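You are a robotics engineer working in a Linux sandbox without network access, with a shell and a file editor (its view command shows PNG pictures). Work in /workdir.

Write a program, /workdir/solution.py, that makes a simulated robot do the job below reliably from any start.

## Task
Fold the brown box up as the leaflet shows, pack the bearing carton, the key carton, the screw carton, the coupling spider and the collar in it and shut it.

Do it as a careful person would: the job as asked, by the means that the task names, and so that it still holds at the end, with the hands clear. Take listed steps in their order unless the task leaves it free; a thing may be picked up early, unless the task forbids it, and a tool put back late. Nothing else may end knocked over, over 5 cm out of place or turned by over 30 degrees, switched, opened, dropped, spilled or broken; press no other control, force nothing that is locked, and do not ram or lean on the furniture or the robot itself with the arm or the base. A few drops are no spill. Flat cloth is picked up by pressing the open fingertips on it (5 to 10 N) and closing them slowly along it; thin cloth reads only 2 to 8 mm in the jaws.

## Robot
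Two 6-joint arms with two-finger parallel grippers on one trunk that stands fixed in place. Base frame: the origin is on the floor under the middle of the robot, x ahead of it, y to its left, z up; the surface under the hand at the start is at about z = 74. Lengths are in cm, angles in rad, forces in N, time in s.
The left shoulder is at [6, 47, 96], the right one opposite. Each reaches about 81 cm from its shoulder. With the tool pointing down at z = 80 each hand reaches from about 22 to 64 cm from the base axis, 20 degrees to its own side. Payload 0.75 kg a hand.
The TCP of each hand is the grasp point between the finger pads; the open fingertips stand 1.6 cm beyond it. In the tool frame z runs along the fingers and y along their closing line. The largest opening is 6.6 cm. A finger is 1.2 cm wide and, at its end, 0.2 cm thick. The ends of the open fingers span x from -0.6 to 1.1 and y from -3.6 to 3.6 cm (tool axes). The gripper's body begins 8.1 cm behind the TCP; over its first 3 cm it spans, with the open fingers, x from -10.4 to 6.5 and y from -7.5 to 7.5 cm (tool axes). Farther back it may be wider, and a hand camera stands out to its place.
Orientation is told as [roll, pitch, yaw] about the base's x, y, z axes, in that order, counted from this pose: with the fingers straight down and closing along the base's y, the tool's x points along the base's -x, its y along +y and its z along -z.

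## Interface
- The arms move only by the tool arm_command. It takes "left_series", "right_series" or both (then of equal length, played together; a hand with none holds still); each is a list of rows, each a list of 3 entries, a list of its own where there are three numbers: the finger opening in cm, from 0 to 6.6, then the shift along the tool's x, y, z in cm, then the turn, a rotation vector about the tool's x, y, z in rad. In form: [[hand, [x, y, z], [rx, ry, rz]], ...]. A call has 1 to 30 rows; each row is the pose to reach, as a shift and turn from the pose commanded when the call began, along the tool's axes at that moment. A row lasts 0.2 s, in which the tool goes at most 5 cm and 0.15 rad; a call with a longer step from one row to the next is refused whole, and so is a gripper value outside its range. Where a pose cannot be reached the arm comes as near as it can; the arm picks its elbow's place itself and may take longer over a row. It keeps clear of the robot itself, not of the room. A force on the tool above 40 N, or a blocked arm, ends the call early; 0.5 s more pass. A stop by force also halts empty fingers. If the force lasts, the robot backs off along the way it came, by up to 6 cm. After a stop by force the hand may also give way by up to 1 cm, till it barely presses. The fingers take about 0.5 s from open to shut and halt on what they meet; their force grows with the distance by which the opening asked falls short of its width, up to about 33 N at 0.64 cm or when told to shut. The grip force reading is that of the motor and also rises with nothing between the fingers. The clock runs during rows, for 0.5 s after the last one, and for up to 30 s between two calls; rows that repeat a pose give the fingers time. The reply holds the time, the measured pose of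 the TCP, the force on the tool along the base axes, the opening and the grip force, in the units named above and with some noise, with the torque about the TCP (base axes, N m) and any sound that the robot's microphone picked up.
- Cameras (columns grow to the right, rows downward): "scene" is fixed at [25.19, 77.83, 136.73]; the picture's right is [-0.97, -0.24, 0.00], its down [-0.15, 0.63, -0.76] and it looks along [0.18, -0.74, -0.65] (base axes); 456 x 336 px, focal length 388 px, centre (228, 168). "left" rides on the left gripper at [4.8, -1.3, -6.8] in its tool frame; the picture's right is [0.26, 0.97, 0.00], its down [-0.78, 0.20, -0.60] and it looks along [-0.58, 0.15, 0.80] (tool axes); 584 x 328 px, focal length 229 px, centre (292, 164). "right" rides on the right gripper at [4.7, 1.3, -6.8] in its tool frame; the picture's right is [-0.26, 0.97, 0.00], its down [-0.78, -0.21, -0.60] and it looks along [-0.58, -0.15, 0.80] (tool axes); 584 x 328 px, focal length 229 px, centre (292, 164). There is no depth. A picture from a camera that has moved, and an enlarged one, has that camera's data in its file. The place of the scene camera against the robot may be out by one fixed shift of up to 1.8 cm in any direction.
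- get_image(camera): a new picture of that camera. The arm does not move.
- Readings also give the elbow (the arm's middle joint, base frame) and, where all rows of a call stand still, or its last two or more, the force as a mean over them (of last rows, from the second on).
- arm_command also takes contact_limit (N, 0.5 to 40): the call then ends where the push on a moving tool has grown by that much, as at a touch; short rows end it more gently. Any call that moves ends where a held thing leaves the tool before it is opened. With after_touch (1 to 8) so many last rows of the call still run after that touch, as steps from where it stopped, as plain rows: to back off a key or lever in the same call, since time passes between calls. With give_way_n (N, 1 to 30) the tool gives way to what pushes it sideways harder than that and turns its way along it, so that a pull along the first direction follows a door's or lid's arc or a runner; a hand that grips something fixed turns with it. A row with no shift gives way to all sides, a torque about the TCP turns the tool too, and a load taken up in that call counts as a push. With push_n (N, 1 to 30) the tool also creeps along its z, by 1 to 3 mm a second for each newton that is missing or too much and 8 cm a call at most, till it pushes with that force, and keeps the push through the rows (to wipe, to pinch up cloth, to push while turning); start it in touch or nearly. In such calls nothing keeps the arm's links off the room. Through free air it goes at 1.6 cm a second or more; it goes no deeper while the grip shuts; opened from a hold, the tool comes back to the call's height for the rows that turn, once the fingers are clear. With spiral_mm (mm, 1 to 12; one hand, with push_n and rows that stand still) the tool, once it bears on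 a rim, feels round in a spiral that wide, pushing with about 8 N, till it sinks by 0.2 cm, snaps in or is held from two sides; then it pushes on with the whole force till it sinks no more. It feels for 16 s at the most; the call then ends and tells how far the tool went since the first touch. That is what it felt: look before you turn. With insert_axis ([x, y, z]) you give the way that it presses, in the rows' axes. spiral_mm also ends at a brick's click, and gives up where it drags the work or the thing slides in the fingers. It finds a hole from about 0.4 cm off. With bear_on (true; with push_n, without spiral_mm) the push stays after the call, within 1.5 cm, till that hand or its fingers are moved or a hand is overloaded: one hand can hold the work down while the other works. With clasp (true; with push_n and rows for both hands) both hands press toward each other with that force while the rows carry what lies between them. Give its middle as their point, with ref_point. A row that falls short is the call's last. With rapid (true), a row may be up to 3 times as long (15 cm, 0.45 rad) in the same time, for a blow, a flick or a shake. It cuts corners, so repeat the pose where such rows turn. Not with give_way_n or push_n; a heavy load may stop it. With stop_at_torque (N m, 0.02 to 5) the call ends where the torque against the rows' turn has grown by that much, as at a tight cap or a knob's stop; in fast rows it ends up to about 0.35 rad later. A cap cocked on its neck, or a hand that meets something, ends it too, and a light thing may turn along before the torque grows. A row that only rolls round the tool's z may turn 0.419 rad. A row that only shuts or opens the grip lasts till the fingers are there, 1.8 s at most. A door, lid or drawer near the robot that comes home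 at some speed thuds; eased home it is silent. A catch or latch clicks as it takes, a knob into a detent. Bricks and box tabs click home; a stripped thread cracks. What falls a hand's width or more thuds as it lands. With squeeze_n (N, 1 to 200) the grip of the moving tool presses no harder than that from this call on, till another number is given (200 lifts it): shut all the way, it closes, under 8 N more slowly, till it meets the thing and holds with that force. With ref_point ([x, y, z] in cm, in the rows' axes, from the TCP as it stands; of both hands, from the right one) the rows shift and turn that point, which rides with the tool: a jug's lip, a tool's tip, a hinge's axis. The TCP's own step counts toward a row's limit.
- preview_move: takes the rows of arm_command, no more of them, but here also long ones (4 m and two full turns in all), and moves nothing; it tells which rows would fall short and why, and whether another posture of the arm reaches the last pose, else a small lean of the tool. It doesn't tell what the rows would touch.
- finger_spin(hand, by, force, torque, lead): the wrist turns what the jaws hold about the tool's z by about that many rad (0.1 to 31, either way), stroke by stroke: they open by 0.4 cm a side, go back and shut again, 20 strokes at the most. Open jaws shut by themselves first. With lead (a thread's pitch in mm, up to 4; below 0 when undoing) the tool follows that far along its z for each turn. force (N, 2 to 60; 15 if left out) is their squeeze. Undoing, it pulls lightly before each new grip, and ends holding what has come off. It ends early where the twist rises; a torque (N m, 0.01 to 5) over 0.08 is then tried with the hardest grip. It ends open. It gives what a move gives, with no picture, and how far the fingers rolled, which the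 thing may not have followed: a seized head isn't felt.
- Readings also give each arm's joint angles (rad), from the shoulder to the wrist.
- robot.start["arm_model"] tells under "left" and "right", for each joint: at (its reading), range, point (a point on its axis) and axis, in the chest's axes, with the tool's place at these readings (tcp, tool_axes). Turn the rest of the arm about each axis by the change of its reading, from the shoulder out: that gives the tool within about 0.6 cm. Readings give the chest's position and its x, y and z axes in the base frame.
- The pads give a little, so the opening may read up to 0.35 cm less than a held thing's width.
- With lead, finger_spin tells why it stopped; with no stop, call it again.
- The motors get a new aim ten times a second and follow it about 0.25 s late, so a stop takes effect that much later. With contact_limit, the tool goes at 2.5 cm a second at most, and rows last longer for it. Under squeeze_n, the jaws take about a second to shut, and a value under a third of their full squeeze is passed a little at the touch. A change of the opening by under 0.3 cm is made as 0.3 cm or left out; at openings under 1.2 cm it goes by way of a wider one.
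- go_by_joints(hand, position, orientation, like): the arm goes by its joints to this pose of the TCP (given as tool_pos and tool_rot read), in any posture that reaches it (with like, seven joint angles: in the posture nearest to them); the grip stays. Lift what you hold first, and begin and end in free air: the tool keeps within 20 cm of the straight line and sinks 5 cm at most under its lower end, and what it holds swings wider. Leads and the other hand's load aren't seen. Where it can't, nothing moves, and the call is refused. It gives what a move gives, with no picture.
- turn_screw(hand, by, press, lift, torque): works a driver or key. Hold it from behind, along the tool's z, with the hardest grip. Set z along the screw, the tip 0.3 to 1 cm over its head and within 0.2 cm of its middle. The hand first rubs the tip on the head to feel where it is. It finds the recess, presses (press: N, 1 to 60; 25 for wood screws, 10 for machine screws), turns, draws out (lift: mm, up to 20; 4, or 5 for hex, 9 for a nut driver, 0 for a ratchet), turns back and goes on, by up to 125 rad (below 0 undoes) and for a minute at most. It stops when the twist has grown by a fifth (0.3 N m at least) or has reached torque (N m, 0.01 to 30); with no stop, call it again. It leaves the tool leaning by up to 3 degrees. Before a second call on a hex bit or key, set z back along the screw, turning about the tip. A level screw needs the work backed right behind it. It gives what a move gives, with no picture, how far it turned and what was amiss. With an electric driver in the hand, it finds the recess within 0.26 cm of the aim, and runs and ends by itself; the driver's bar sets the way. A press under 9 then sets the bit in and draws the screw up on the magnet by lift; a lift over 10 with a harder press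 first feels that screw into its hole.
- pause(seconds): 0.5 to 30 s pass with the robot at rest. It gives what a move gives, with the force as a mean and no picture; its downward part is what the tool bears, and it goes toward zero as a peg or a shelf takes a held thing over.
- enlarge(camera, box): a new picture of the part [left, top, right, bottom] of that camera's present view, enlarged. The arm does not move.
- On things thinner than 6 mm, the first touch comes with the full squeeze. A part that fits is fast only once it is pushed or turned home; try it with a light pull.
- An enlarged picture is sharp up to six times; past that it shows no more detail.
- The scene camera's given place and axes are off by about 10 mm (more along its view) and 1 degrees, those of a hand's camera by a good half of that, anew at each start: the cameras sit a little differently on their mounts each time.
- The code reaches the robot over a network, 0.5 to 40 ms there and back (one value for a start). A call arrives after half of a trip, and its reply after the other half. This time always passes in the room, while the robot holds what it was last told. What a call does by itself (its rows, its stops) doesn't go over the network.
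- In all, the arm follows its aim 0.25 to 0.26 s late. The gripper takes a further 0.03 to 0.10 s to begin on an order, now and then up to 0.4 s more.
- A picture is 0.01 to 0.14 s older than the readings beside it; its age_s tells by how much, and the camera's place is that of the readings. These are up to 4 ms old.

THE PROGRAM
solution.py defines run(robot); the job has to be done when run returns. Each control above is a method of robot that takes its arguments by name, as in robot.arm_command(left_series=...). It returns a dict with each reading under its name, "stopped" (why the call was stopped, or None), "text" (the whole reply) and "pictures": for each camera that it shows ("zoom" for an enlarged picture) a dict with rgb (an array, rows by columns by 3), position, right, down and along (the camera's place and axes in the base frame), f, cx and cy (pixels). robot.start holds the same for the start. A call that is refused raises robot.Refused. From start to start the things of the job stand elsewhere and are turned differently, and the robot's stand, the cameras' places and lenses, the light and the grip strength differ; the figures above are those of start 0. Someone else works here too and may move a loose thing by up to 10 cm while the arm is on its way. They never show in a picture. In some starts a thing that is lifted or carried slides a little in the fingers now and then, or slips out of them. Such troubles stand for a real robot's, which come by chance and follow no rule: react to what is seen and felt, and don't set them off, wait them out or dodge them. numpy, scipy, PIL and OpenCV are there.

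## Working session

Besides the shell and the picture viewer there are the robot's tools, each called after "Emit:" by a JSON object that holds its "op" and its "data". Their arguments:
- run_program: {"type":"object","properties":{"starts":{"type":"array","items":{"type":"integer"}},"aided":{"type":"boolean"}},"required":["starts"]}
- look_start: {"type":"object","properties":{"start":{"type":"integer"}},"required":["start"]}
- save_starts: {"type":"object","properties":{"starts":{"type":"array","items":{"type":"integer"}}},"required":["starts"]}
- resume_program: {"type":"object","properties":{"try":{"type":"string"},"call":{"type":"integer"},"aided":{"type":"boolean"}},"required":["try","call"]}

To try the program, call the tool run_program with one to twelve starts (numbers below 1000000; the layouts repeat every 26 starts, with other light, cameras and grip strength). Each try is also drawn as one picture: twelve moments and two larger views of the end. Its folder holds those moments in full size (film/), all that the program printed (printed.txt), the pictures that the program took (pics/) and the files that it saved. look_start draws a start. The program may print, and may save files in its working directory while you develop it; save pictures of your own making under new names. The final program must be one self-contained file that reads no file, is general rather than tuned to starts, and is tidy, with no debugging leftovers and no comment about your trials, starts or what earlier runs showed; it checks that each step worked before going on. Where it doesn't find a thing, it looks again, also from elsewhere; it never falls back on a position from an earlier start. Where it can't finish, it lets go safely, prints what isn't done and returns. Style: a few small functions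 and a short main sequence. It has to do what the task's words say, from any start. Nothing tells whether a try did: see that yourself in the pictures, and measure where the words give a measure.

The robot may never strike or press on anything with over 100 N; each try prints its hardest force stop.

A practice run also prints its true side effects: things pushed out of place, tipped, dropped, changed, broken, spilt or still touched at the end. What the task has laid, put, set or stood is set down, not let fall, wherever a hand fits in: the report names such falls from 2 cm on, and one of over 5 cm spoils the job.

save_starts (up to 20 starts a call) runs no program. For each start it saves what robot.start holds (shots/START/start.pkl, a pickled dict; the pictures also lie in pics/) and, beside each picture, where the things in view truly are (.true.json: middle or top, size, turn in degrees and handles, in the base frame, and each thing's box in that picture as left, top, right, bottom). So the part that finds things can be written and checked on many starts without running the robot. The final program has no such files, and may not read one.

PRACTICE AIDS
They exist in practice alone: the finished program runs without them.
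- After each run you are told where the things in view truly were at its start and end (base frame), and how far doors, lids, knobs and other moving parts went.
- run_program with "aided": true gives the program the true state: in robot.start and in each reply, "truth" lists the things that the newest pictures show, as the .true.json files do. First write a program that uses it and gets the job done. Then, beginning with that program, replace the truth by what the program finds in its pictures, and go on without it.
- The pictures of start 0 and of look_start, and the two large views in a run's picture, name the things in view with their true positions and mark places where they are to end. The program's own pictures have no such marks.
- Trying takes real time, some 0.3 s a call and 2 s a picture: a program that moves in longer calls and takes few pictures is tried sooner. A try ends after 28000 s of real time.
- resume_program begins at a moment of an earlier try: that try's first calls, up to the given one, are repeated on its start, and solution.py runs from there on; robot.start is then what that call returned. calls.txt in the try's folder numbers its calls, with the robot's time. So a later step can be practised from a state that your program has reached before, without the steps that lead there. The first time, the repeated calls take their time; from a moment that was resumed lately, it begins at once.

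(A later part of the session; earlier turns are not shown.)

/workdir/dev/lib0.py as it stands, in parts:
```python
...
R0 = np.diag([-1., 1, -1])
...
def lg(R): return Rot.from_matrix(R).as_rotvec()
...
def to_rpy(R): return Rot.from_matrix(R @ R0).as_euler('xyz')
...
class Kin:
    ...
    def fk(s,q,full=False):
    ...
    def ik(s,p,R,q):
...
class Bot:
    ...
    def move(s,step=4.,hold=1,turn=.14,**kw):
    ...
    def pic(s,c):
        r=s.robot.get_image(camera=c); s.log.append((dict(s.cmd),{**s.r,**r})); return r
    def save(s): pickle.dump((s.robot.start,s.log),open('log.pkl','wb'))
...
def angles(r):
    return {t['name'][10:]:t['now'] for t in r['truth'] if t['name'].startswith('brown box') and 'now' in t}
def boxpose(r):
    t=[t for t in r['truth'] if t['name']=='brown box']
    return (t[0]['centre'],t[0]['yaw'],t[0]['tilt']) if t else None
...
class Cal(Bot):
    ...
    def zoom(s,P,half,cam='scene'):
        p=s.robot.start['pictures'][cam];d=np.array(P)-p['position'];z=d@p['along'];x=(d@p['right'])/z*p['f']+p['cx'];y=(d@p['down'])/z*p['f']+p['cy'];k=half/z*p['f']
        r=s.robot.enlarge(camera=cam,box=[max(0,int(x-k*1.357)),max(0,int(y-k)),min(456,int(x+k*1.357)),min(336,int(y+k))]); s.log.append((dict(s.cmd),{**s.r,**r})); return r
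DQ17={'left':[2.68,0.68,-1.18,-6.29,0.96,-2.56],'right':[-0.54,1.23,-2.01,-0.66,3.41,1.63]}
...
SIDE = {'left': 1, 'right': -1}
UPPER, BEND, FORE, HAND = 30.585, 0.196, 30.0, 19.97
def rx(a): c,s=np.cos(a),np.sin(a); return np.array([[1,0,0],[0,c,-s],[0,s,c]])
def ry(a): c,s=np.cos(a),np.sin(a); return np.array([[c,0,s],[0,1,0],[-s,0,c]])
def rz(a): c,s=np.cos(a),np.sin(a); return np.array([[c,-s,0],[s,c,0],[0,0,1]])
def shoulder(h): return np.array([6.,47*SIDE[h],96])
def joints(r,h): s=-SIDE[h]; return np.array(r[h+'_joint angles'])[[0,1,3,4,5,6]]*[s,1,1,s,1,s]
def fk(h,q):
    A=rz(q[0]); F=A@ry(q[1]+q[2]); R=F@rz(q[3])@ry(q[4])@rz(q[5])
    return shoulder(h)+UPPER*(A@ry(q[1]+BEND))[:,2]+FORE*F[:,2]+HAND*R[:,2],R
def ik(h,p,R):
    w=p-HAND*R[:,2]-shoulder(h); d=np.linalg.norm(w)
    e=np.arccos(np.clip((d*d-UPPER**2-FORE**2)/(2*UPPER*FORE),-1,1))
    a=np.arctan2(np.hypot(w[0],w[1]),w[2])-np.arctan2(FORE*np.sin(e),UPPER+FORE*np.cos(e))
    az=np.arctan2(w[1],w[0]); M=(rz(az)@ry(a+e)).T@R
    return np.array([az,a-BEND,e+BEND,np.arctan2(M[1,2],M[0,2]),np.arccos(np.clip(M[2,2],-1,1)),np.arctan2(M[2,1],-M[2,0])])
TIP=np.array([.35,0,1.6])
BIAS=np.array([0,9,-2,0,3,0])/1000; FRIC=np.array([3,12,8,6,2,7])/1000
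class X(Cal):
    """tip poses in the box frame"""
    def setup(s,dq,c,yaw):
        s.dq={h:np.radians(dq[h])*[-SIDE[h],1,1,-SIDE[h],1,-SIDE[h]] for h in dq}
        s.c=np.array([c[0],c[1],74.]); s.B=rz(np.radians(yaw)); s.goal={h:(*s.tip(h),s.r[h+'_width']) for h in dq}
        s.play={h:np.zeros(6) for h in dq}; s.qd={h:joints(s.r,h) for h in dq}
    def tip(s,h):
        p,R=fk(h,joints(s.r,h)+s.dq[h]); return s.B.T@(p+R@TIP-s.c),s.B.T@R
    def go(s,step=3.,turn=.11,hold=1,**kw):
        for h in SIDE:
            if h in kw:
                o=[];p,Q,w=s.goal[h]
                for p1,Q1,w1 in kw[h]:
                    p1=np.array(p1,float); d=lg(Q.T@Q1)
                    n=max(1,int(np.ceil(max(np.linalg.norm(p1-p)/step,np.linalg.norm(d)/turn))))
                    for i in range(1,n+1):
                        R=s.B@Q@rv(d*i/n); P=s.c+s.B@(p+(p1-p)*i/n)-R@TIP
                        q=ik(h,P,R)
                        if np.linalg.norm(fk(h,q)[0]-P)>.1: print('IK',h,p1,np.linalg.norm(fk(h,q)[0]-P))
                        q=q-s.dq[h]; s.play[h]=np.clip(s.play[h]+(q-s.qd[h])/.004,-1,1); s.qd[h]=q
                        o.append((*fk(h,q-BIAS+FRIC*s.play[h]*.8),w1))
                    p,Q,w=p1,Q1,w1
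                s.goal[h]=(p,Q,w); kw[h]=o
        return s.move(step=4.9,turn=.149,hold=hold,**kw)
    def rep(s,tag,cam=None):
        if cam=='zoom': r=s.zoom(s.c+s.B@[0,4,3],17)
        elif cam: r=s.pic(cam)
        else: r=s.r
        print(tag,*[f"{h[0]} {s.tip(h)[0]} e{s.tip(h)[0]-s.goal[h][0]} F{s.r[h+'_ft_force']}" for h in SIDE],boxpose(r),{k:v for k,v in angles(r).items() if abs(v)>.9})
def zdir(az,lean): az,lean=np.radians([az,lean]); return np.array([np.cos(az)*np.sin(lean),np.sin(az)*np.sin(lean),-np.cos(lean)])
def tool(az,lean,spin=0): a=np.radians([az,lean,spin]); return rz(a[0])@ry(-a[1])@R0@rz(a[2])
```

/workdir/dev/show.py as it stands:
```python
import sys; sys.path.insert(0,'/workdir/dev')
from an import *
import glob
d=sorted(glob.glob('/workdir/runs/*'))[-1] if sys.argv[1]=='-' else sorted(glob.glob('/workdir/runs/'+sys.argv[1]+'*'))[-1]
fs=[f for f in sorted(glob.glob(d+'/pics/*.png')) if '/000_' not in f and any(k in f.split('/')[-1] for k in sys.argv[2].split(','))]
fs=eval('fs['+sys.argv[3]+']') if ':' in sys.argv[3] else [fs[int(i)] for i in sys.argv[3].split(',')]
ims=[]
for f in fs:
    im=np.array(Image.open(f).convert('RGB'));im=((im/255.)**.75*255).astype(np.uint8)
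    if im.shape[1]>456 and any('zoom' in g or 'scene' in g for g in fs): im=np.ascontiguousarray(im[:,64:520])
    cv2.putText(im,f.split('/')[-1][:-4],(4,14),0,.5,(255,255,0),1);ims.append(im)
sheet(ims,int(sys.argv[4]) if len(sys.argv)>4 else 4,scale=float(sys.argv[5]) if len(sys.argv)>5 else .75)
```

```bash
cd /workdir && python3 - <<'E'
s=open('dev/lib0.py').read()
s=s[:s.index('TIP=np.array([.35')]
s+='''
TIP=np.array([.35,0,1.6])
BIAS=np.array([0,9,-2,0,3,0])/1000; FRIC=np.array([3,12,8,6,2,7])/1000
LO=np.array([-3.05,-1.81,.25,-2.95,-1.75,-2.95]); HI=np.array([3.05,1.18,3.1,2.95,2.1,2.95])
def wrap(a): return (a+np.pi)%(2*np.pi)-np.pi
def iknear(h,p,R,q0):
    q=ik(h,p,R); q2=q*[1,1,1,1,-1,1]+[0,0,0,np.pi,0,np.pi]; q2[[3,5]]=wrap(q2[[3,5]])
    return min((q,q2),key=lambda a:np.abs(a-q0)[3:].sum()+100*((a<LO)|(a>HI))[3:].any())
class Short(Exception): pass
class X(Cal):
    """tip poses in the box frame"""
    def setup(s,dq,c,yaw):
        s.dq={h:np.radians(dq[h])*[-SIDE[h],1,1,-SIDE[h],1,-SIDE[h]] for h in dq}
        s.c=np.array([c[0],c[1],74.]); s.B=rz(np.radians(yaw)); s.goal={h:(*s.tip(h),s.r[h+'_width']) for h in dq}
        s.play={h:np.zeros(6) for h in dq}; s.q={h:joints(s.r,h)+s.dq[h] for h in dq}
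    def tip(s,h):
        p,R=fk(h,joints(s.r,h)+s.dq[h]); return s.B.T@(p+R@TIP-s.c),s.B.T@R
    def solve(s,h,p,Q,q0):
        R=s.B@Q; P=s.c+s.B@np.array(p,float)-R@TIP; q=iknear(h,P,R,q0)
        if np.linalg.norm(fk(h,q)[0]-P)>.1 or ((q<LO)|(q>HI)).any(): raise Short(f'IK {h} {p} {q}')
        return q
    def rows(s,h,qs):
        o=[]
        for q,w in qs:
            s.play[h]=np.clip(s.play[h]+(q-s.q[h])/.004,-1,1); s.q[h]=q
            o.append((*fk(h,q-s.dq[h]-BIAS+FRIC*s.play[h]*.8),w))
        return o
    def jgo(s,**kw):
        for h in SIDE:
            if h in kw:
                p,Q,w=kw[h]; q0=s.q[h]; q=s.solve(h,p,Q,q0*[1,1,1,0,1,0])
                n=int(np.ceil(max(np.abs(q-q0).max()/.1,np.linalg.norm(fk(h,q)[0]-fk(h,q0)[0])/3,1)))
                kw[h]=s.rows(h,[(q0+(q-q0)*i/n,w) for i in range(1,n+1)]); s.goal[h]=(np.array(p,float),Q,w)
        return s.move(step=4.9,turn=.149,**kw)
    def go(s,step=3.,turn=.1,hold=1,**kw):
        for h in SIDE:
            if h in kw:
                o=[];p,Q,w=s.goal[h];q=s.q[h]
                for p1,Q1,w1 in kw[h]:
                    p1=np.array(p1,float); d=lg(Q.T@Q1)
                    n=max(1,int(np.ceil(max(np.linalg.norm(p1-p)/step,np.linalg.norm(d)/turn))))
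                    for i in range(1,n+1):
                        q1=s.solve(h,p+(p1-p)*i/n,Q@rv(d*i/n),q)
                        if np.abs(q1-q).max()>.6: print('JUMP',h,p1,q,q1)
                        q=q1; o.append((q,w+(w1-w)*i/n))
                    p,Q,w=p1,Q1,w1
                s.goal[h]=(p,Q,w); kw[h]=s.rows(h,o)
        r=s.move(step=4.9,turn=.149,hold=hold,**kw)
        if 'out of reach' in r['text']: raise Short(r['text'][-200:])
        return r
    def rep(s,tag,cam=None):
        if cam=='zoom': r=s.zoom(s.c+s.B@[0,4,3],17)
        elif cam: r=s.pic(cam)
        else: r=s.r
        f=lambda v:' '.join('%.1f'%a for a in v)
        print(tag,*[f"{h[0]}[{f(s.tip(h)[0])}] e[{f(s.tip(h)[0]-s.goal[h][0])}] F[{f(s.r[h+'_ft_force'])}]" for h in SIDE],boxpose(r),{k:v for k,v in angles(r).items() if abs(v)>.9})
def tool(az,lean,spin=0): a=np.radians([az,lean,spin]); return rz(a[0])@ry(-a[1])@R0@rz(a[2])
def run(robot):
    b=X(robot); out=sys.stdout
    if not hasattr(robot,'mock'): sys.stdout=open('out.txt','w',buffering=1)
    try: job(b,robot)
    except Short as e: print('SHORT',e)
    finally:
        sys.stdout=out
        if not hasattr(robot,'mock'): b.save()
'''
open('dev/lib0.py','w').write(s)
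E
cat > dev/geo.py <<'E'
"""offline geometry: gripper, box, renderer"""
import numpy as np, cv2
from scipy.spatial import ConvexHull, cKDTree
from scipy.spatial.transform import Rotation as Rot
from PIL import Image
def rv(v): return Rot.from_rotvec(v).as_matrix()
def cub(x0,x1,y0,y1,z0,z1): return np.array([[x,y,z] for x in(x0,x1) for y in(y0,y1) for z in(z0,z1)],float)
def gripper(w):
    """convex parts in the tool frame (TCP origin)"""
    P=[]
    for s in(1,-1):
        f=[]
        for z,x0,x1,y0,y1 in((1.6,-.1,.8,0,.15),(-3.4,-2.2,1.7,.35,2.3),(-4.9,-2.7,2.7,.45,2.6),(-5.6,-2.4,2.4,.5,2.6)):
            f+=[[x,s*(w/2+y),z] for x in(x0,x1) for y in(y0,y1)]
        P.append(np.array(f))
    for s in(1,-1): P.append(cub(-1.9,1.9,s*(w/2+.6),s*(w/2+2.6),-8.1,-5.6))
    P+=[cub(-3,3,-7.5,7.5,-10.6,-8.1),cub(3,6.5,-2.3,2.3,-9.9,-7.2),cub(-11.2,-3,-2.3,2.3,-13.6,-9.2),cub(-3.7,2.5,-2.5,2.5,-21,-10.6)]
    return P
def faces(P):
    H=ConvexHull(P);return [P[s] for s in H.simplices]
def cloud(parts,d=.5):
    o=[]
    for P in parts:
        for t in faces(P):
            n=max(1,int(max(np.linalg.norm(t-np.roll(t,1,0),axis=1))/d))
            a,b=np.meshgrid(np.arange(n+1),np.arange(n+1));k=a+b<=n
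            o.append(t[0]+a[k,None]/n*(t[1]-t[0])+b[k,None]/n*(t[2]-t[0]))
    o=np.vstack(o);return o[np.unique(np.round(o/(d*.6)),axis=0,return_index=True)[1]]
def mir(p): return [(-u,v) for u,v in p[::-1]]
def sym(p): return p+mir(p)
FE=[(8.54,-8.32),(8.54,-14.13),(11.8,-14.13),(12.8,-12.13),(12.8,-8.32)];BE=[(12.8,8.32),(12.8,11.88),(11.8,13.85),(8.55,13.85),(8.55,8.32)]
SD=[(8.15,-8.32),(13,-8.32),(13,8.32),(8.15,8.32)];WG=[(7.7,14.08),(8.6,14.3),(9.25,14.7),(10.18,15.66),(10.97,16.9),(11.8,18.47),(11.8,27.55),(7.7,29.1)]
PAN={'floor':(None,0,0,sym([(8.15,-8.65),(8.15,8.65)])),'rs':('floor',(8.15,0),(0,-1),SD),'ls':('floor',(-8.15,0),(0,1),mir(SD)),
'rfe':('rs',(0,-8.32),(-1,0),FE),'lfe':('ls',(0,-8.32),(-1,0),mir(FE)),'rbe':('rs',(0,8.32),(1,0),BE),'lbe':('ls',(0,8.32),(1,0),mir(BE)),
'fw':('floor',(0,-8.65),(-1,0),sym([(8.3,-13.46),(8.3,-8.65)])),'wt':('fw',(0,-13.46),(-1,0),sym([(7.93,-14.12),(7.93,-13.46)])),'iw':('wt',(0,-14.12),(-1,0),sym([(7.56,-18.5),(7.93,-14.12)])),
'bw':('floor',(0,8.65),(1,0),sym([(8.18,8.65),(8.18,13.45)])),'lid':('bw',(0,13.45),(1,0),sym([(7.7,13.45),(7.7,29.75)])),'flap':('lid',(0,29.75),(1,0),sym([(7.3,29.75),(6.1,33.72)])),
'rw':('lid',(7.7,0),(0,-1),WG),'lw':('lid',(-7.7,0),(0,1),mir(WG))}
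def frames(ang):
    T={}
    for n,(par,pv,ax,poly) in PAN.items():
        if par is None:T[n]=(np.eye(3),np.array([0,0,.15]));continue
        R,t=T[par];Q=rv(np.array([*ax,0.])*np.radians(ang.get(n,0)));p=np.array([*pv,0.]);T[n]=(R@Q,t+R@(p-Q@p))
    return T
def boxparts(ang):
    T=frames(ang);return {n:np.array([[u,v,z] for u,v in PAN[n][3] for z in(-.15,.15)])@T[n][0].T+T[n][1] for n in PAN}
def render(items,az,el,c,scale=11,size=(440,360)):
    az,el=np.radians([az,el]);d=np.array([np.cos(az)*np.cos(el),np.sin(az)*np.cos(el),np.sin(el)]);r=np.array([-np.sin(az),np.cos(az),0]);up=np.cross(d,r)
    W,H=size;im=np.full((H,W,3),235,np.uint8);Z=np.full((H,W),-1e9);ID=np.zeros((H,W));L=np.array([.3,.5,.8])
    for k,(P,col) in enumerate(items):
        Hh=ConvexHull(P)
        for s,e in zip(Hh.simplices,Hh.equations):
            n=e[:3]
            if n@d<=1e-3:continue
            t=P[s]-c;x=np.c_[t@r*scale+W/2,H/2-t@up*scale];m=np.zeros((H,W),np.uint8);cv2.fillConvexPoly(m,np.round(x*16).astype(np.int32),1,shift=4)
            yy,xx=np.nonzero(m);z=(n@t[0]-(xx-W/2)/scale*(n@r)-(H/2-yy)/scale*(n@up))/(n@d);z=np.clip(z,(t@d).min(),(t@d).max());g=z>Z[yy,xx]
            Z[yy[g],xx[g]]=z[g];im[yy[g],xx[g]]=np.clip(np.array(col)*(.7+.2*(n@L)+.15*(n@d)),0,255);ID[yy[g],xx[g]]=k+1
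    e=(ID!=np.roll(ID,1,0))|(ID!=np.roll(ID,1,1));im[e]=im[e]//2
    return im
E
cat > dev/mock.py <<'E'
"""kinematic dry run of solution.py"""
import sys,pickle,runpy; sys.path.insert(0,'/workdir/dev')
from lib0 import *
from geo import gripper,cloud,cKDTree
CL={w:cloud(gripper(w),1.) for w in range(8)}
class Mock:
    mock=True
    def __init__(s,n):
        s.start=pickle.load(open(f'/workdir/shots/{n}/start.pkl','rb'));s.start['truth']=[];s.q={h:joints(s.start,h) for h in SIDE};s.w={h:6.6 for h in SIDE};s.n=0
    def state(s):
        r=dict(s.start);r['text']=''
        for h in SIDE:
            p,R=fk(h,s.q[h]);g=-SIDE[h];r[h+'_tool_pos']=p;r[h+'_tool_rot']=to_rpy(R);r[h+'_joint angles']=np.insert(s.q[h]*[g,1,1,g,1,g],2,0);r[h+'_width']=s.w[h]
        return r
    def arm_command(s,**k):
        s.n+=1;P={h:fk(h,s.q[h]) for h in SIDE};worst=[99,99,9]
        for i in range(len(k.get('left_series') or k['right_series'])):
            C={}
            for h in SIDE:
                if h+'_series' in k:
                    w,d,a=k[h+'_series'][i];s.q[h]=iknear(h,P[h][0]+P[h][1]@d,P[h][1]@rv(a),s.q[h]);s.w[h]=w;worst[2]=min(worst[2],abs(s.q[h][4]))
                p,R=fk(h,s.q[h]);C[h]=CL[int(round(s.w[h]))]@R.T+p
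                worst[0]=min(worst[0],np.maximum(C[h][:,0]-18,C[h][:,2]-83.3).min())
            worst[1]=min(worst[1],cKDTree(C['left']).query(C['right'][::2])[0].min())
        if worst[0]<2 or worst[1]<3 or worst[2]<.1: print('call',s.n,'platform %.1f hands %.1f q5 %.2f'%tuple(worst))
        return s.state()
    def get_image(s,**k): return s.state()
    enlarge=pause=get_image
runpy.run_path('/workdir/solution.py')['run'](Mock(int(sys.argv[1])))
E
cat > dev/e3.py <<'E'
def job(b,robot):
    b.setup(DQ17,[34.8,2.0],2.45)
    L=tool(-70,15,-90); 
    Rr=tool(110,20,-110)
    b.jgo(left=([0,8,5],L,0),right=([14.5,-7,5],Rr,0))
    b.go(left=[([0,8,-1.5],L,0)],right=[([14.3,-7,-.3],Rr,0)],step=1)
    b.rep('down','zoom')
    b.go(right=[([12.3,-7,-.2],Rr,0)],step=.5); b.rep('push','right')
    def arc(a,r): a=np.radians(a); return [8.15+r*np.cos(a),-7,.15+r*np.sin(a)]
    for a in(15,30,50):
        b.go(right=[(arc(a,4.0),Rr,0)],step=.5); b.rep(a,'zoom')
    for a in(70,90,120,150,170):
        b.go(right=[(arc(k,3.8),Rr,0) for k in range(50,a+1,10)],step=1); b.rep(a,'zoom')
        b.go(right=[(arc(k,3.8),Rr,0) for k in range(a,19,-10)],step=1); b.rep('back','zoom')
    b.r=robot.pause(seconds=10); b.rep('10s','zoom')
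    b.r=robot.pause(seconds=30); b.rep('40s','zoom')
E
cat dev/lib0.py dev/e3.py > solution.py; python3 dev/mock.py 17 | cut -c1-100 | grep -v 'F\['
```

```text
call 1 platform 9.6 hands 12.2 q5 0.01
  ! None ['']
  ! None ['']
  ! None ['']
  ! None ['']
  ! None ['']
  ! None ['']
  ! None ['']
  ! None ['']
  ! None ['']
  ! None ['']
  ! None ['']
  ! None ['']
  ! None ['']
  ! None ['']
  ! None ['']
  ! None ['']
  ! None ['']
```

```bash
cd /workdir && sed -i "s/r\['text'\]=''/r['text']='clock'/" dev/mock.py
```

```text
(no output)
```

Emit:
{"op": "run_program", "data": {"starts": [17], "aided": true}}

```text
start 17: the program ran to its end; ended at 90 s after 36 calls; force stops 0; side effects: spares box is still touched; picture: runs/010_start17/film.png
truly, at the start (base frame, cm): brown box middle [34.8, 2.0, 74.1], turned 2.0 degrees; bearing carton middle [59.6, 17.3, 74.9], turned -93.0 degrees; brown box inside top [34.8, 2.2, 74.3], turned 2.0 degrees; key carton middle [54.4, 9.2, 74.9], turned -106.0 degrees; screw carton middle [57.0, -0.6, 75.0], turned 59.0 degrees; coupling spider middle [59.1, -12.1, 74.8], turned 162.0 degrees; collar middle [57.5, -25.2, 74.8], turned -1.0 degrees; brown box inner wall middle [35.5, -14.5, 74.1], turned to 0.0 degrees (shut 90.0, open 0.0); brown box wall top middle [35.4, -11.8, 74.1], turned to -0.0 degrees (shut 90.0, open 0.0); brown box front wall middle [35.2, -9.0, 74.1], turned to -0.0 degrees (shut 90.0, open 0.0); brown box left front ear middle [24.7, -9.7, 74.1], turned to -0.0 degrees (shut 90.0, open 0.0); brown box lid middle [33.8, 23.6, 74.1], turned to 0.0 degrees (shut 90.0, open 0.0); brown box back wall middle [34.3, 13.1, 74.1], turned to -0.0 degrees (shut 90.0,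 open 0.0); brown box right front ear middle [45.8, -8.7, 74.1], turned to -0.0 degrees (shut 90.0, open 0.0); brown box right lid wing middle [43.4, 24.4, 74.1], turned to 0.0 degrees (shut 90.0, open 0.0); brown box right back ear middle [44.8, 13.5, 74.1], turned to 0.0 degrees (shut 90.0, open 0.0)
truly, at the end (base frame, cm): brown box middle [34.9, 0.9, 74.1], turned -1.0 degrees; bearing carton middle [59.6, 17.3, 74.9], turned -93.0 degrees; brown box inside top [34.9, 1.0, 74.3], turned -1.0 degrees; key carton middle [54.4, 9.2, 74.9], turned -106.0 degrees; screw carton middle [57.0, -0.6, 75.0], turned 59.0 degrees; coupling spider middle [59.1, -12.1, 74.8], turned 162.0 degrees; collar middle [57.5, -25.2, 74.8], turned -1.0 degrees; brown box back wall middle [35.0, 12.0, 74.2], turned to 0.2 degrees (shut 90.0, open 0.0); brown box right front ear middle [45.3, -10.5, 74.2], turned to -0.0 degrees (shut 90.0, open 0.0); brown box right side middle [45.5, 0.8, 74.2], turned to 0.2 degrees (shut 90.0, open 0.0); brown box right back ear middle [45.6, 11.8, 74.2], turned to 0.1 degrees (shut 90.0, open 0.0); brown box left back ear middle [24.5, 12.0, 74.2], turned to 0.1 degrees (shut 90.0, open 0.0); brown box lid middle [35.1, 22.5, 74.2], turned to -0.2 degrees (shut 90.0, open 0.0); brown box front wall middle [34.8, -10.2, 74.2], turned to 0.1 degrees (shut 90.0, open 0.0); brown box left side middle [24.3, 1.0, 74.2], turned to 0.1 degrees (shut 90.0, open 0.0); brown box wall top middle [34.7, -12.9, 74.2], turned to -0.0 degrees (shut 90.0, open 0.0)
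truly, parts that move: brown box inner wall turns from 90 (shut) to 0 (open) degrees: 0 at the start, 0 to 0 on the way, -0 at the end; brown box wall top turns from 90 (shut) to 0 (open) degrees: -0 at the start, -0 to -0 on the way, -0 at the end; brown box front wall turns from 90 (shut) to 0 (open) degrees: -0 at the start, -0 to 0.2 on the way, 0.1 at the end; brown box left front ear turns from 90 (shut) to 0 (open) degrees: -0 at the start, -0 to -0 on the way, -0 at the end; brown box lid turns from 90 (shut) to 0 (open) degrees: 0 at the start, -0.3 to 0 on the way, -0.2 at the end; brown box back wall turns from 90 (shut) to 0 (open) degrees: -0 at the start, -0 to 0.2 on the way, 0.2 at the end; brown box right front ear turns from 90 (shut) to 0 (open) degrees: -0 at the start, -0 to -0 on the way, -0 at the end; brown box right lid wing turns from 90 (shut) to 0 (open) degrees: 0 at the start, 0 to 0 on the way, 0 at the end
down l[0.5 7.3 0.4] e[0.5 -0.7 1.9] F[-8.6 10.0 23.0] r[14.4 -6.9 -0.0] e[0.1 0.1 0.3] F[1.5 1.3 1.1] ([35.2, 1.5, 74.1], 3.0, 0) {}
push l[0.5 6.9 0.4] e[0.5 -1.1 1.9] F[-7.2 5.3 20.5] r[13.5 -7.8 -0.1] e[1.2 -0.8 0.1] F[13.0 5.5 0.0] ([34.9, 1.1, 74.1], 0.0, 0) {}
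15 l[0.5 6.8 0.4] e[0.5 -1.2 1.9] F[-5.8 6.8 19.8] r[11.7 -6.8 0.9] e[-0.3 0.2 -0.3] F[8.5 7.9 -4.1] ([34.8, 1.0, 74.1], -1.0, 0) {}
30 l[0.5 6.8 0.3] e[0.5 -1.2 1.8] F[-5.8 4.8 20.3] r[11.4 -7.0 1.7] e[-0.2 -0.0 -0.4] F[8.1 6.3 -3.8] ([34.8, 1.0, 74.1], -1.0, 0) {}
50 l[0.5 6.8 0.3] e[0.5 -1.2 1.8] F[-5.1 4.8 20.0] r[10.6 -7.1 2.9] e[-0.1 -0.1 -0.3] F[9.1 6.7 -2.5] ([34.8, 1.0, 74.1], -1.0, 0) {}
70 l[0.5 6.8 0.3] e[0.5 -1.2 1.8] F[-5.1 4.5 19.7] r[9.4 -7.0 3.5] e[-0.1 0.0 -0.2] F[8.0 7.0 -2.8] ([34.8, 1.0, 74.1], -1.0, 0) {}
back l[0.5 6.8 0.4] e[0.5 -1.2 1.9] F[-6.0 4.6 19.5] r[11.6 -6.8 1.7] e[-0.1 0.2 0.3] F[-7.2 -6.5 0.7] ([34.8, 1.0, 74.1], -1.0, 0) {}
90 l[0.5 6.8 0.4] e[0.5 -1.2 1.9] F[-5.5 4.6 19.4] r[8.1 -7.0 3.7] e[-0.0 0.0 -0.2] F[7.3 6.3 -2.9] ([34.8, 1.0, 74.1], -1.0, 0) {}
back l[0.5 6.8 0.4] e[0.5 -1.2 1.9] F[-5.2 4.6 18.8] r[11.6 -6.9 1.7] e[-0.1 0.1 0.2] F[-7.3 -6.3 1.7] ([34.8, 1.0, 74.1], -1.0, 0) {}
120 l[0.5 6.8 0.4] e[0.5 -1.2 1.9] F[-4.6 4.9 19.4] r[6.1 -7.1 3.3] e[-0.2 -0.1 -0.2] F[6.2 6.9 -2.9] ([34.8, 1.0, 74.1], -1.0, 0) {}
back l[0.5 6.8 0.4] e[0.5 -1.2 1.9] F[-4.4 3.8 18.9] r[11.6 -7.0 1.7] e[-0.1 0.0 0.2] F[-7.6 -6.8 2.0] ([34.8, 0.9, 74.1], -1.0, 0) {}
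150 l[0.6 6.8 0.5] e[0.6 -1.2 2.0] F[-4.0 4.5 19.4] r[4.8 -7.2 1.9] e[-0.1 -0.2 -0.2] F[0.6 1.0 -2.9] ([34.8, 0.9, 74.1], -1.0, 0) {}
back l[0.6 6.8 0.4] e[0.6 -1.2 1.9] F[-4.6 3.7 18.5] r[11.6 -7.0 1.7] e[-0.1 0.0 0.2] F[-6.9 -6.3 2.1] ([34.8, 0.9, 74.1], -1.0, 0) {}
170 l[0.6 6.8 0.4] e[0.6 -1.2 1.9] F[-4.5 3.7 19.1] r[4.4 -7.0 1.2] e[-0.0 -0.0 0.4] F[-0.6 -0.7 2.0] ([34.8, 0.9, 74.1], -1.0, 0) {}
back l[0.6 6.8 0.4] e[0.6 -1.2 1.9] F[-4.6 3.8 17.9] r[11.6 -7.0 1.7] e[-0.1 0.0 0.3] F[-7.8 -6.4 2.2] ([34.9, 0.9, 74.1], -1.0, 0) {}
10s l[0.6 6.8 0.4] e[0.6 -1.2 1.9] F[-3.9 2.4 18.8] r[11.7 -7.0 1.6] e[0.0 0.0 0.2] F[-4.6 -3.1 0.9] ([34.9, 0.9, 74.1], -1.0, 0) {}
40s l[0.7 6.7 0.4] e[0.7 -1.3 1.9] F[-2.9 1.9 18.6] r[11.9 -7.0 1.6] e[0.1 0.0 0.1] F[-1.7 -1.5 0.8] ([34.9, 0.9, 74.1], -1.0, 0) {}
```

```bash
cd /workdir && cat runs/010*/out.txt; python3 dev/show.py - zoom,right 0:12
```

```text
cat: 'runs/010*/out.txt': No such file or directory
```

View /workdir/view/a.png

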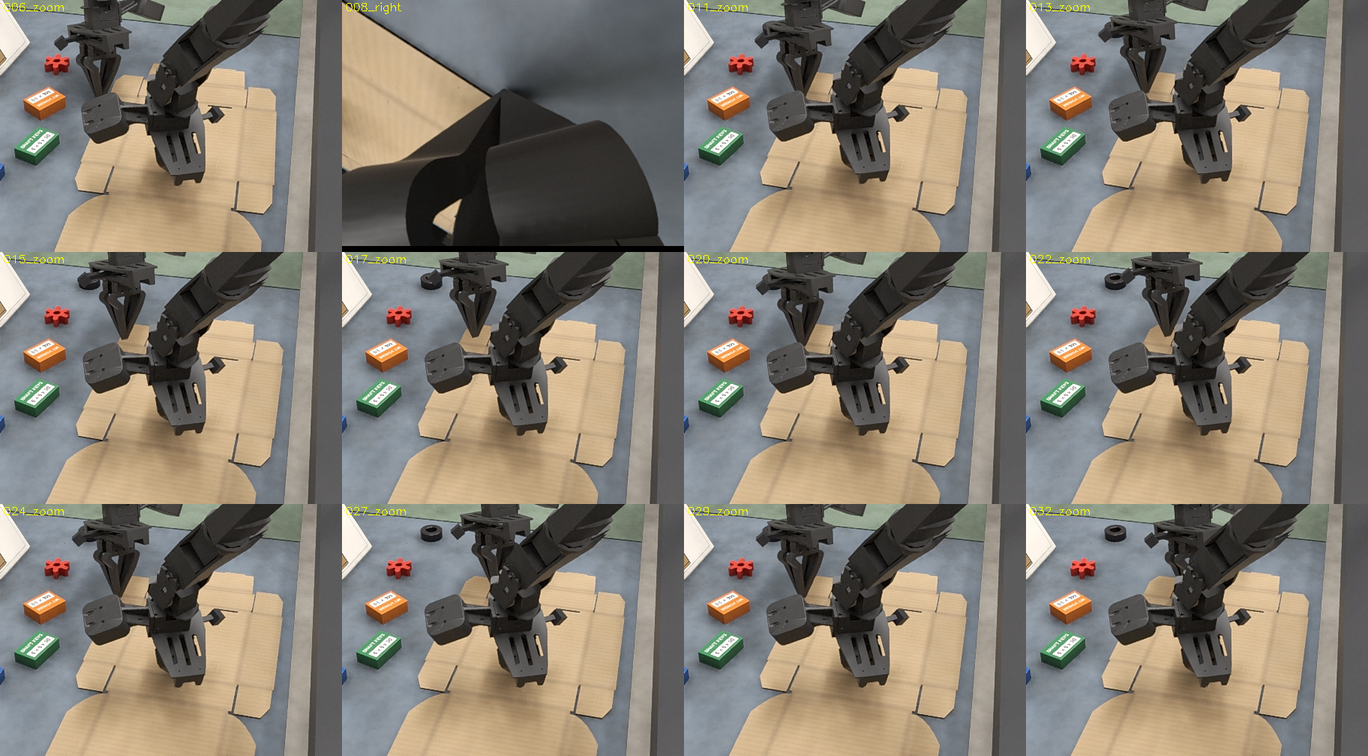

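```bash
cd /workdir && sed -i "s/not hasattr(robot,'mock')/robot.__class__.__name__!='Mock'/" dev/lib0.py && cat >> dev/lib0.py <<'E'
def tw(pitch,roll,az=90,flip=False):
    """fingers lean by pitch toward az, then roll toward the left of az; closing line across az"""
    a=np.radians([az,pitch,roll]); return rz(a[0])@rx(a[2])@ry(-a[1])@R0@rz(np.pi*flip)
def at(p,Q,w,f=0):
    """pose that puts the lowest inner corner of finger f (+-1; 0 middle) at p"""
    k=np.clip(-Q[2,0]*8,-1,1)*.45
    return (np.array(p,float)-Q@[k,f*w/2,0],Q,w)
def retrue(b,r):
    th={t['name']:t for t in r['truth']}
    if 'brown box' not in th: return
    c=np.array(th['brown box']['centre']); b.c[:2]=c[:2]; num=0
    for n,d in(('lid',13.45j),('back wall',8.65j),('front wall',-8.65j),('left side',-8.15),('right side',8.15)):
        if 'brown box '+n in th: num+=complex(*(np.array(th['brown box '+n]['pivot'])-c)[:2])*np.conj(d)
    b.B=rz(np.angle(num) if num else np.radians(th['brown box']['yaw']))
E
cat > dev/e3.py <<'E'
def job(b,robot):
    b.setup(DQ17,[34.8,2.0],2.45)
    L=tw(20,0,-90)
    def arc(a,r): a=np.radians(a); return [8.15+r*np.cos(a),-6,r*np.sin(a)]
    b.jgo(left=at([-3,6,3],L,6.6),right=at([14.5,-6,3],tw(35,8),4,-1))
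    for roll,w in((8,4),(20,4),(0,4)):
        Rr=tw(35+roll/2,roll)
        b.go(left=[at([-3,6,3],L,6.6)],right=[at([14.3,-6,3],Rr,w,-1)])
        b.go(left=[at([-3,6,-1.2],L,6.6)],right=[at([14.,-6,-.5],Rr,w,-1)],step=1)
        b.rep('down')
        b.go(right=[at([12.3,-6,-.4],Rr,w,-1)],step=.4); b.rep('push','right')
        for a in(10,25,50):
            b.go(right=[at(arc(a,4.1),Rr,w,-1)],step=.4); b.rep(a,'zoom' if a==50 else 'right')
        b.go(right=[at(arc(50,7),Rr,w,-1)],step=1); b.rep('off','zoom')
E
cat dev/lib0.py dev/e3.py > solution.py; python3 dev/mock.py 17 | cut -c1-100 | grep -v 'F\['
```

```text
(no output)
```

Emit:
{"op": "run_program", "data": {"starts": [17], "aided": true}}

```text
start 17: the program ran to its end; ended at 38 s after 37 calls; force stops 0; side effects: spares box is still touched; picture: runs/011_start17/film.png
truly, at the start (base frame, cm): brown box middle [34.8, 2.0, 74.1], turned 2.0 degrees; bearing carton middle [59.6, 17.3, 74.9], turned -93.0 degrees; brown box inside top [34.8, 2.2, 74.3], turned 2.0 degrees; key carton middle [54.4, 9.2, 74.9], turned -106.0 degrees; screw carton middle [57.0, -0.6, 75.0], turned 59.0 degrees; coupling spider middle [59.1, -12.1, 74.8], turned 162.0 degrees; collar middle [57.5, -25.2, 74.8], turned -1.0 degrees; brown box inner wall middle [35.5, -14.5, 74.1], turned to 0.0 degrees (shut 90.0, open 0.0); brown box wall top middle [35.4, -11.8, 74.1], turned to -0.0 degrees (shut 90.0, open 0.0); brown box front wall middle [35.2, -9.0, 74.1], turned to -0.0 degrees (shut 90.0, open 0.0); brown box left front ear middle [24.7, -9.7, 74.1], turned to -0.0 degrees (shut 90.0, open 0.0); brown box lid middle [33.8, 23.6, 74.1], turned to 0.0 degrees (shut 90.0,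 open 0.0); brown box back wall middle [34.3, 13.1, 74.1], turned to -0.0 degrees (shut 90.0, open 0.0); brown box right front ear middle [45.8, -8.7, 74.1], turned to -0.0 degrees (shut 90.0, open 0.0); brown box right lid wing middle [43.4, 24.4, 74.1], turned to 0.0 degrees (shut 90.0, open 0.0); brown box right back ear middle [44.8, 13.5, 74.1], turned to 0.0 degrees (shut 90.0, open 0.0)
truly, at the end (base frame, cm): brown box middle [35.3, 0.3, 74.1], turned 0.0 degrees; bearing carton middle [59.6, 17.3, 74.9], turned -93.0 degrees; brown box inside top [35.3, 0.4, 74.3], turned 0.0 degrees; key carton middle [54.4, 9.2, 74.9], turned -106.0 degrees; screw carton middle [57.0, -0.6, 75.0], turned 59.0 degrees; coupling spider middle [59.1, -12.1, 74.8], turned 162.0 degrees; collar middle [57.5, -25.2, 74.8], turned -1.0 degrees; brown box back wall middle [35.3, 11.3, 74.2], turned to 0.3 degrees (shut 90.0, open 0.0); brown box right side middle [45.9, 0.3, 74.2], turned to -0.0 degrees (shut 90.0, open 0.0); brown box left back ear middle [24.8, 11.3, 74.2], turned to 0.3 degrees (shut 90.0, open 0.0); brown box right front ear middle [45.9, -11.0, 74.2], turned to 0.0 degrees (shut 90.0, open 0.0); brown box left side middle [24.7, 0.3, 74.2], turned to 0.3 degrees (shut 90.0, open 0.0); brown box front wall middle [35.3, -10.8, 74.2], turned to 0.4 degrees (shut 90.0, open 0.0); brown box right back ear middle [45.9, 11.3, 74.2], turned to 0.1 degrees (shut 90.0, open 0.0); brown box lid middle [35.3, 21.9, 74.2], turned to -0.3 degrees (shut 90.0, open 0.0); brown box wall top middle [35.3, -13.6, 74.2], turned to -0.0 degrees (shut 90.0, open 0.0)
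truly, parts that move: brown box inner wall turns from 90 (shut) to 0 (open) degrees: 0 at the start, 0 to 0 on the way, -0 at the end; brown box wall top turns from 90 (shut) to 0 (open) degrees: -0 at the start, -0 to -0 on the way, -0 at the end; brown box front wall turns from 90 (shut) to 0 (open) degrees: -0 at the start, -0 to 0.4 on the way, 0.4 at the end; brown box left front ear turns from 90 (shut) to 0 (open) degrees: -0 at the start, -0 to -0 on the way, -0 at the end; brown box lid turns from 90 (shut) to 0 (open) degrees: 0 at the start, -0.3 to 0 on the way, -0.3 at the end; brown box back wall turns from 90 (shut) to 0 (open) degrees: -0 at the start, -0 to 0.3 on the way, 0.3 at the end; brown box right front ear turns from 90 (shut) to 0 (open) degrees: -0 at the start, -0 to -0 on the way, 0 at the end; brown box right lid wing turns from 90 (shut) to 0 (open) degrees: 0 at the start, 0 to 0 on the way, 0 at the end
```

```bash
cd /workdir && cat runs/011*/out.txt; python3 dev/show.py - zoom,right 0:10 5 .65
```

```text
down l[-2.6 5.1 0.7] e[0.4 -0.5 1.7] F[-6.7 10.8 23.0] r[12.2 -5.8 0.5] e[0.2 -0.2 0.4] F[-5.8 -5.9 6.7] ([35.1, 1.6, 74.1], 3.0, 0) {}
push l[-2.6 5.0 0.7] e[0.4 -0.5 1.8] F[-5.6 10.6 23.9] r[11.4 -6.0 0.6] e[1.1 -0.3 0.4] F[10.2 4.4 -1.9] ([35.1, 1.6, 74.1], 3.0, 0) {}
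10 l[-2.7 4.9 0.7] e[0.3 -0.7 1.7] F[-6.0 9.2 22.1] r[11.1 -6.4 0.8] e[0.9 -0.8 -0.4] F[10.2 3.1 -5.3] ([34.9, 1.4, 74.1], 2.0, 0) {'right side': 2.8}
25 l[-2.7 4.9 0.7] e[0.3 -0.7 1.7] F[-6.8 8.0 22.5] r[9.8 -5.6 1.9] e[-0.1 0.0 -0.4] F[6.7 4.9 -5.3] ([34.9, 1.3, 74.1], 1.0, 0) {}
50 l[-2.7 4.9 0.7] e[0.3 -0.7 1.7] F[-5.6 7.1 22.4] r[8.9 -5.7 3.4] e[0.0 -0.1 -0.3] F[6.1 4.2 -4.0] ([34.9, 1.3, 74.1], 1.0, 0) {}
off l[-2.7 4.8 0.7] e[0.3 -0.7 1.7] F[-5.0 7.1 22.3] r[10.6 -5.6 6.1] e[-0.1 0.1 0.2] F[-5.6 -3.5 0.2] ([34.9, 1.2, 74.1], 1.0, 0) {}
down l[-2.8 5.0 0.6] e[0.2 -0.5 1.7] F[-6.5 10.5 23.6] r[12.6 -5.7 1.0] e[0.3 0.0 0.5] F[-8.0 -6.2 6.2] ([35.2, 1.0, 74.1], 2.0, 0) {}
push l[-2.8 5.0 0.7] e[0.2 -0.6 1.7] F[-6.6 9.7 23.6] r[11.7 -6.0 1.1] e[1.1 -0.3 0.5] F[11.4 4.6 -2.1] ([35.3, 0.9, 74.1], 2.0, 0) {}
10 l[-2.8 4.9 0.7] e[0.2 -0.6 1.8] F[-6.7 7.8 23.0] r[11.3 -6.3 1.3] e[0.9 -0.7 -0.4] F[10.4 3.2 -6.0] ([35.1, 0.7, 74.1], 0.0, 0) {'right side': 2.4}
25 l[-2.9 4.9 0.7] e[0.1 -0.7 1.8] F[-6.3 7.6 22.3] r[9.9 -5.6 2.3] e[-0.2 0.1 -0.4] F[7.9 5.0 -4.0] ([35.0, 0.6, 74.1], 0.0, 0) {}
50 l[-2.8 4.8 0.7] e[0.2 -0.8 1.7] F[-6.1 6.5 21.9] r[9.0 -5.7 3.8] e[0.0 -0.0 -0.3] F[8.2 3.9 -4.7] ([35.0, 0.6, 74.1], 0.0, 0) {}
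off l[-2.8 4.8 0.7] e[0.2 -0.8 1.7] F[-6.4 7.8 21.8] r[10.8 -5.6 6.5] e[-0.1 0.1 0.2] F[-7.7 -6.0 1.0] ([35.0, 0.6, 74.1], 0.0, 0) {}
down l[-3.0 5.2 0.6] e[-0.0 -0.3 1.6] F[-8.2 13.1 26.1] r[12.4 -5.5 0.5] e[0.4 0.1 0.7] F[-0.8 -2.7 6.1] ([35.1, 0.6, 74.1], 0.0, 0) {}
push l[-2.9 5.1 0.7] e[0.1 -0.5 1.7] F[-8.7 12.1 24.9] r[11.3 -5.9 0.6] e[1.0 -0.3 0.7] F[7.7 3.3 -1.2] ([35.2, 0.4, 74.1], 0.0, 0) {}
10 l[-2.9 5.1 0.6] e[0.1 -0.5 1.7] F[-7.6 10.0 24.4] r[10.2 -5.6 0.8] e[0.0 0.0 -0.2] F[6.3 4.0 -4.8] ([35.2, 0.4, 74.1], 0.0, 0) {}
25 l[-2.8 5.0 0.7] e[0.2 -0.6 1.7] F[-7.7 9.6 23.1] r[9.8 -5.8 1.6] e[-0.0 -0.1 -0.4] F[6.2 4.5 -4.8] ([35.3, 0.3, 74.1], 0.0, 0) {}
50 l[-2.8 5.0 0.7] e[0.2 -0.6 1.7] F[-7.0 9.1 22.8] r[8.9 -5.7 3.2] e[0.1 -0.1 -0.2] F[6.8 5.1 -4.5] ([35.3, 0.3, 74.1], 0.0, 0) {}
off l[-2.7 4.9 0.7] e[0.3 -0.7 1.8] F[-5.0 8.4 22.8] r[10.5 -5.7 5.6] e[-0.2 -0.0 -0.1] F[-2.7 -0.3 -2.4] ([35.3, 0.3, 74.1], 0.0, 0) {}
```

View /workdir/view/a.png

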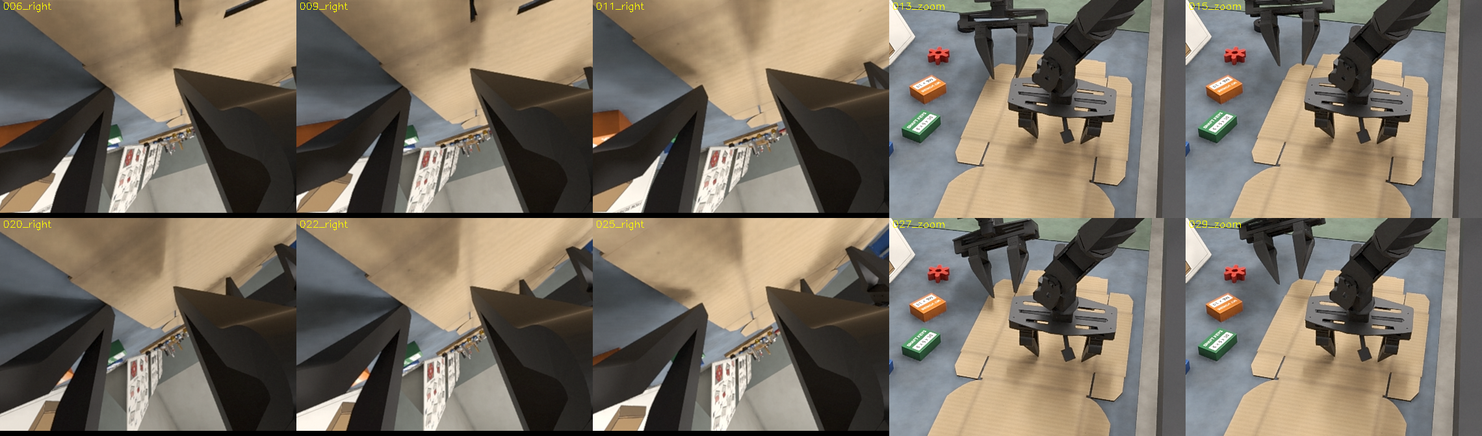

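```bash
cd /workdir && cat >> dev/lib0.py <<'E'
def jac(h,q,p):
    A=rz(q[0]); F=A@ry(q[1]+q[2]); G=F@rz(q[3]); s=shoulder(h); e=s+UPPER*(A@ry(q[1]+BEND))[:,2]; w=e+FORE*F[:,2]
    ax=np.array([[0,0,1],A[:,1],A[:,1],F[:,2],G[:,1],(G@ry(q[4]))[:,2]])
    return np.vstack([np.cross(ax,p-np.array([s,s,e,w,w,w])).T,ax.T])
E
cat > /tmp/a.py <<'E'
import sys; sys.path.insert(0,'/workdir/dev')
from an import *
T=[];E=[];G=[]
for f in('006_start17','010_start17','011_start17'):
  st,log=pickle.load(open(f'runs/{f}/log.pkl','rb'))
  for h in SIDE:
    t=[];e=[]
    for cmd,r in log:
        if r['pictures']:continue
        m=joints(r,h);q=iknear(h,*cmd[h][:2],m);J=jac(h,m,np.array(r[h+'_tool_pos']))
        if abs(m[4])<.3:continue
        t.append(J.T@np.r_[np.array(r[h+'_ft_force'])/100,r[h+'_wrist_torque']]);e.append(m-q)
    t=np.array(t);e=np.array(e)
    o=[]
    for j in range(6):
        c=np.polyfit(e[:,j],t[:,j],1);o.append('K%.0f b%.1f r%.2f'%(c[0],-c[1]/c[0]*1000,np.corrcoef(e[:,j],t[:,j])[0,1]))
    print(f,h,' | '.join(o))
    if f[:3]=='010' and h=='right': print(np.c_[t,e*1000])
E
python3 /tmp/a.py
```

```text
006_start17 left K31 b1.4 r0.28 | K28 b-9.6 r0.49 | K89 b7.4 r0.38 | K3 b21.6 r0.20 | K46 b2.1 r0.24 | K5 b3.5 r0.50
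006_start17 right K40 b-5.5 r0.38 | K-0 b903.1 r-0.01 | K97 b1.2 r0.35 | K6 b-1.0 r0.39 | K111 b-0.7 r0.49 | K3 b-9.7 r0.39Traceback (most recent call last):
  File "/tmp/a.py", line 5, in <module>
    st,log=pickle.load(open(f'runs/{f}/log.pkl','rb'))
                       ~~~~^^^^^^^^^^^^^^^^^^^^^^^^^^
FileNotFoundError: [Errno 2] No such file or directory: 'runs/010_start17/log.pkl'
```

```bash
cd /workdir && sed -i "s/('006_start17','010_start17','011_start17')/('011_start17',)/; s/f\[:3\]=='010'/1/" /tmp/a.py && python3 /tmp/a.py
```

```text
011_start17 left K111 b2.0 r0.53 | K183 b6.5 r0.98 | K221 b-2.6 r0.75 | K-3 b-110.3 r-0.06 | K132 b3.8 r0.97 | K4 b-2.8 r0.54
011_start17 right K151 b1.1 r0.84 | K59 b9.6 r0.64 | K171 b-5.4 r0.95 | K4 b7.2 r0.07 | K95 b9.4 r0.35 | K5 b7.4 r0.61
[[  1.2    0.14   1.72  -0.15   1.5    0.     5.31  -4.97   4.26  -7.03   3.45  11.07]
 [ -1.17   1.47  -0.64  -0.1   -1.24   0.     1.26  28.2  -14.42  -2.55   8.76   2.02]
 [ -0.05  -2.29   0.57  -0.02   1.26   0.08  -4.52  -7.88  -8.37  -9.34  14.14  13.77]
 [ -2.55  -1.06  -3.01   0.26  -2.11  -0.05 -16.98  17.36 -19.56  -1.9   -1.24   6.26]
 [ -3.15   0.94  -1.89  -0.14  -2.29  -0.05 -18.17  25.46 -10.92  -3.57 -11.03  -2.85]
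 [ -0.97   1.43  -1.2   -0.01  -1.54  -0.07   1.41  25.34  -9.55  -1.54  -4.14  -3.57]
 [ -0.93   1.04  -1.19   0.    -1.26  -0.07  -1.35  24.41 -13.3  -11.85   3.85   2.99]
 [  1.02   0.71   1.82  -0.31   1.11  -0.06   5.48   3.61   1.96  -3.55   5.77   1.08]
 [  1.72   0.62   2.11  -0.49   1.79  -0.09   3.39  -6.12   6.75   1.25  -1.66  -5.94]
 [  0.85  -1.59   1.13  -0.12   1.97   0.05  -1.81  -8.71   2.3   -3.89   4.14  11.13]
 [ -2.94  -1.21  -3.07   0.44  -2.4   -0.09 -17.4   18.25 -24.52   1.77   2.01  10.61]
 [ -3.23   1.24  -1.62  -0.16  -2.56  -0.07 -18.45  30.67 -20.28  -2.93  -3.85  -4.33]
 [ -1.44   0.48  -1.76   0.16  -1.91  -0.08   1.54  27.49 -13.6   -2.27   4.68  -4.21]
 [ -1.96   1.22  -1.28  -0.04  -1.82   0.01  -3.81  26.93 -12.3   -0.18   6.46   8.78]
 [  0.91   0.67   2.27  -0.64   1.64  -0.09   4.63  -5.31   6.35   3.2    0.43   0.18]
 [ -0.48   0.53  -1.75   0.22  -1.4    0.04  -2.03  25.06 -14.29   0.46   7.97   5.16]
 [ -0.73  -3.07  -1.09   0.22   0.23   0.04  -7.3   -9.59 -12.55   3.12   7.55   4.2 ]
 [ -1.95  -0.8   -2.32   0.17  -1.46   0.03 -17.44  12.94 -18.42   1.48   3.24   4.44]
 [ -1.15   1.28  -1.12  -0.02  -1.28  -0.03  -1.74  23.72 -10.92   5.    -1.54  -5.  ]
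 [ -0.9    1.27  -1.2    0.03  -1.27  -0.04  -3.5   23.85  -6.85   3.71  -1.58  -5.41]
 [ -0.91   1.13  -1.48   0.08  -1.29  -0.04  -4.38  24.72 -13.23   0.13   7.24  -1.27]
 [  1.05   1.67   1.46  -0.14   0.55  -0.03   3.38  15.02   4.14  -0.61   8.37  -2.01]]
```

```bash
cd /workdir && cat > /tmp/a.py <<'E'
import sys; sys.path.insert(0,'/workdir/dev')
from an import *
for f in('011_start17','006_start17','006_start9'):
  st,log=pickle.load(open(f'runs/{f}/log.pkl','rb'))
  for h in SIDE:
   for mode in(0,1):
    A=[];y=[]
    for cmd,r in log:
        if r['pictures']:continue
        m=joints(r,h);q=iknear(h,*cmd[h][:2],m);J=jac(h,m,np.array(r[h+'_tool_pos']));J[:3]/=100
        if abs(m[4])<.3:continue
        P=np.linalg.pinv(J[:3].T) if mode==0 else np.linalg.solve(J@J.T+np.diag([0,0,0,3,3,3]),J)[:3]
        A.append(np.c_[P*(m-q),P[:,1:3]]);y.append(r[h+'_ft_force'])
    A=np.vstack(A);y=np.concatenate(y);c=np.linalg.lstsq(A,y)[0];print(f,h,mode,c,(A@c-y).std().round(2),y.std().round(2))
E
python3 /tmp/a.py
```

```text
011_start17 left 0 [ 102.25  195.25  265.15  -27.6    55.68 1740.02   -1.39    0.21] 1.0 11.63
011_start17 left 1 [ 81.15 183.76 181.27  51.08 126.92  60.04  -1.35  -0.59] 1.0 11.63
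011_start17 right 0 [   180.15    120.98    204.65     44.2      96.19 -21846.66     -1.08      0.67] 1.5 5.52
011_start17 right 1 [171.2  127.76 192.29 165.54 121.76 205.85  -1.1    0.76] 1.44 5.52
006_start17 left 0 [   34.27   126.72   298.02    24.45   462.77 12401.85    -0.85    -1.3 ] 1.58 3.15
006_start17 left 1 [  4.8  124.21 214.84  27.08 451.12 144.92  -0.98  -1.41] 1.86 3.15
006_start17 right 0 [  127.29   122.82   235.26    81.56   362.35 32965.13    -0.83    -0.26] 2.0 3.83
006_start17 right 1 [104.28 133.22 185.18  78.69 381.38  85.3   -0.93  -0.51] 2.14 3.83
006_start9 left 0 [   29.05    79.63   164.8     28.11   189.62 11272.31    -0.13    -0.47] 1.48 2.41
006_start9 left 1 [ -1.84  76.77 160.44  51.18 205.78 180.41  -0.21  -0.56] 1.51 2.41
006_start9 right 0 [   46.05   166.51   123.59    43.62   216.1  -8508.19    -1.33    -0.47] 1.72 3.03
006_start9 right 1 [ 47.71 170.35  76.63  40.57 223.18 -41.22  -1.52  -0.71] 1.81 3.03
```

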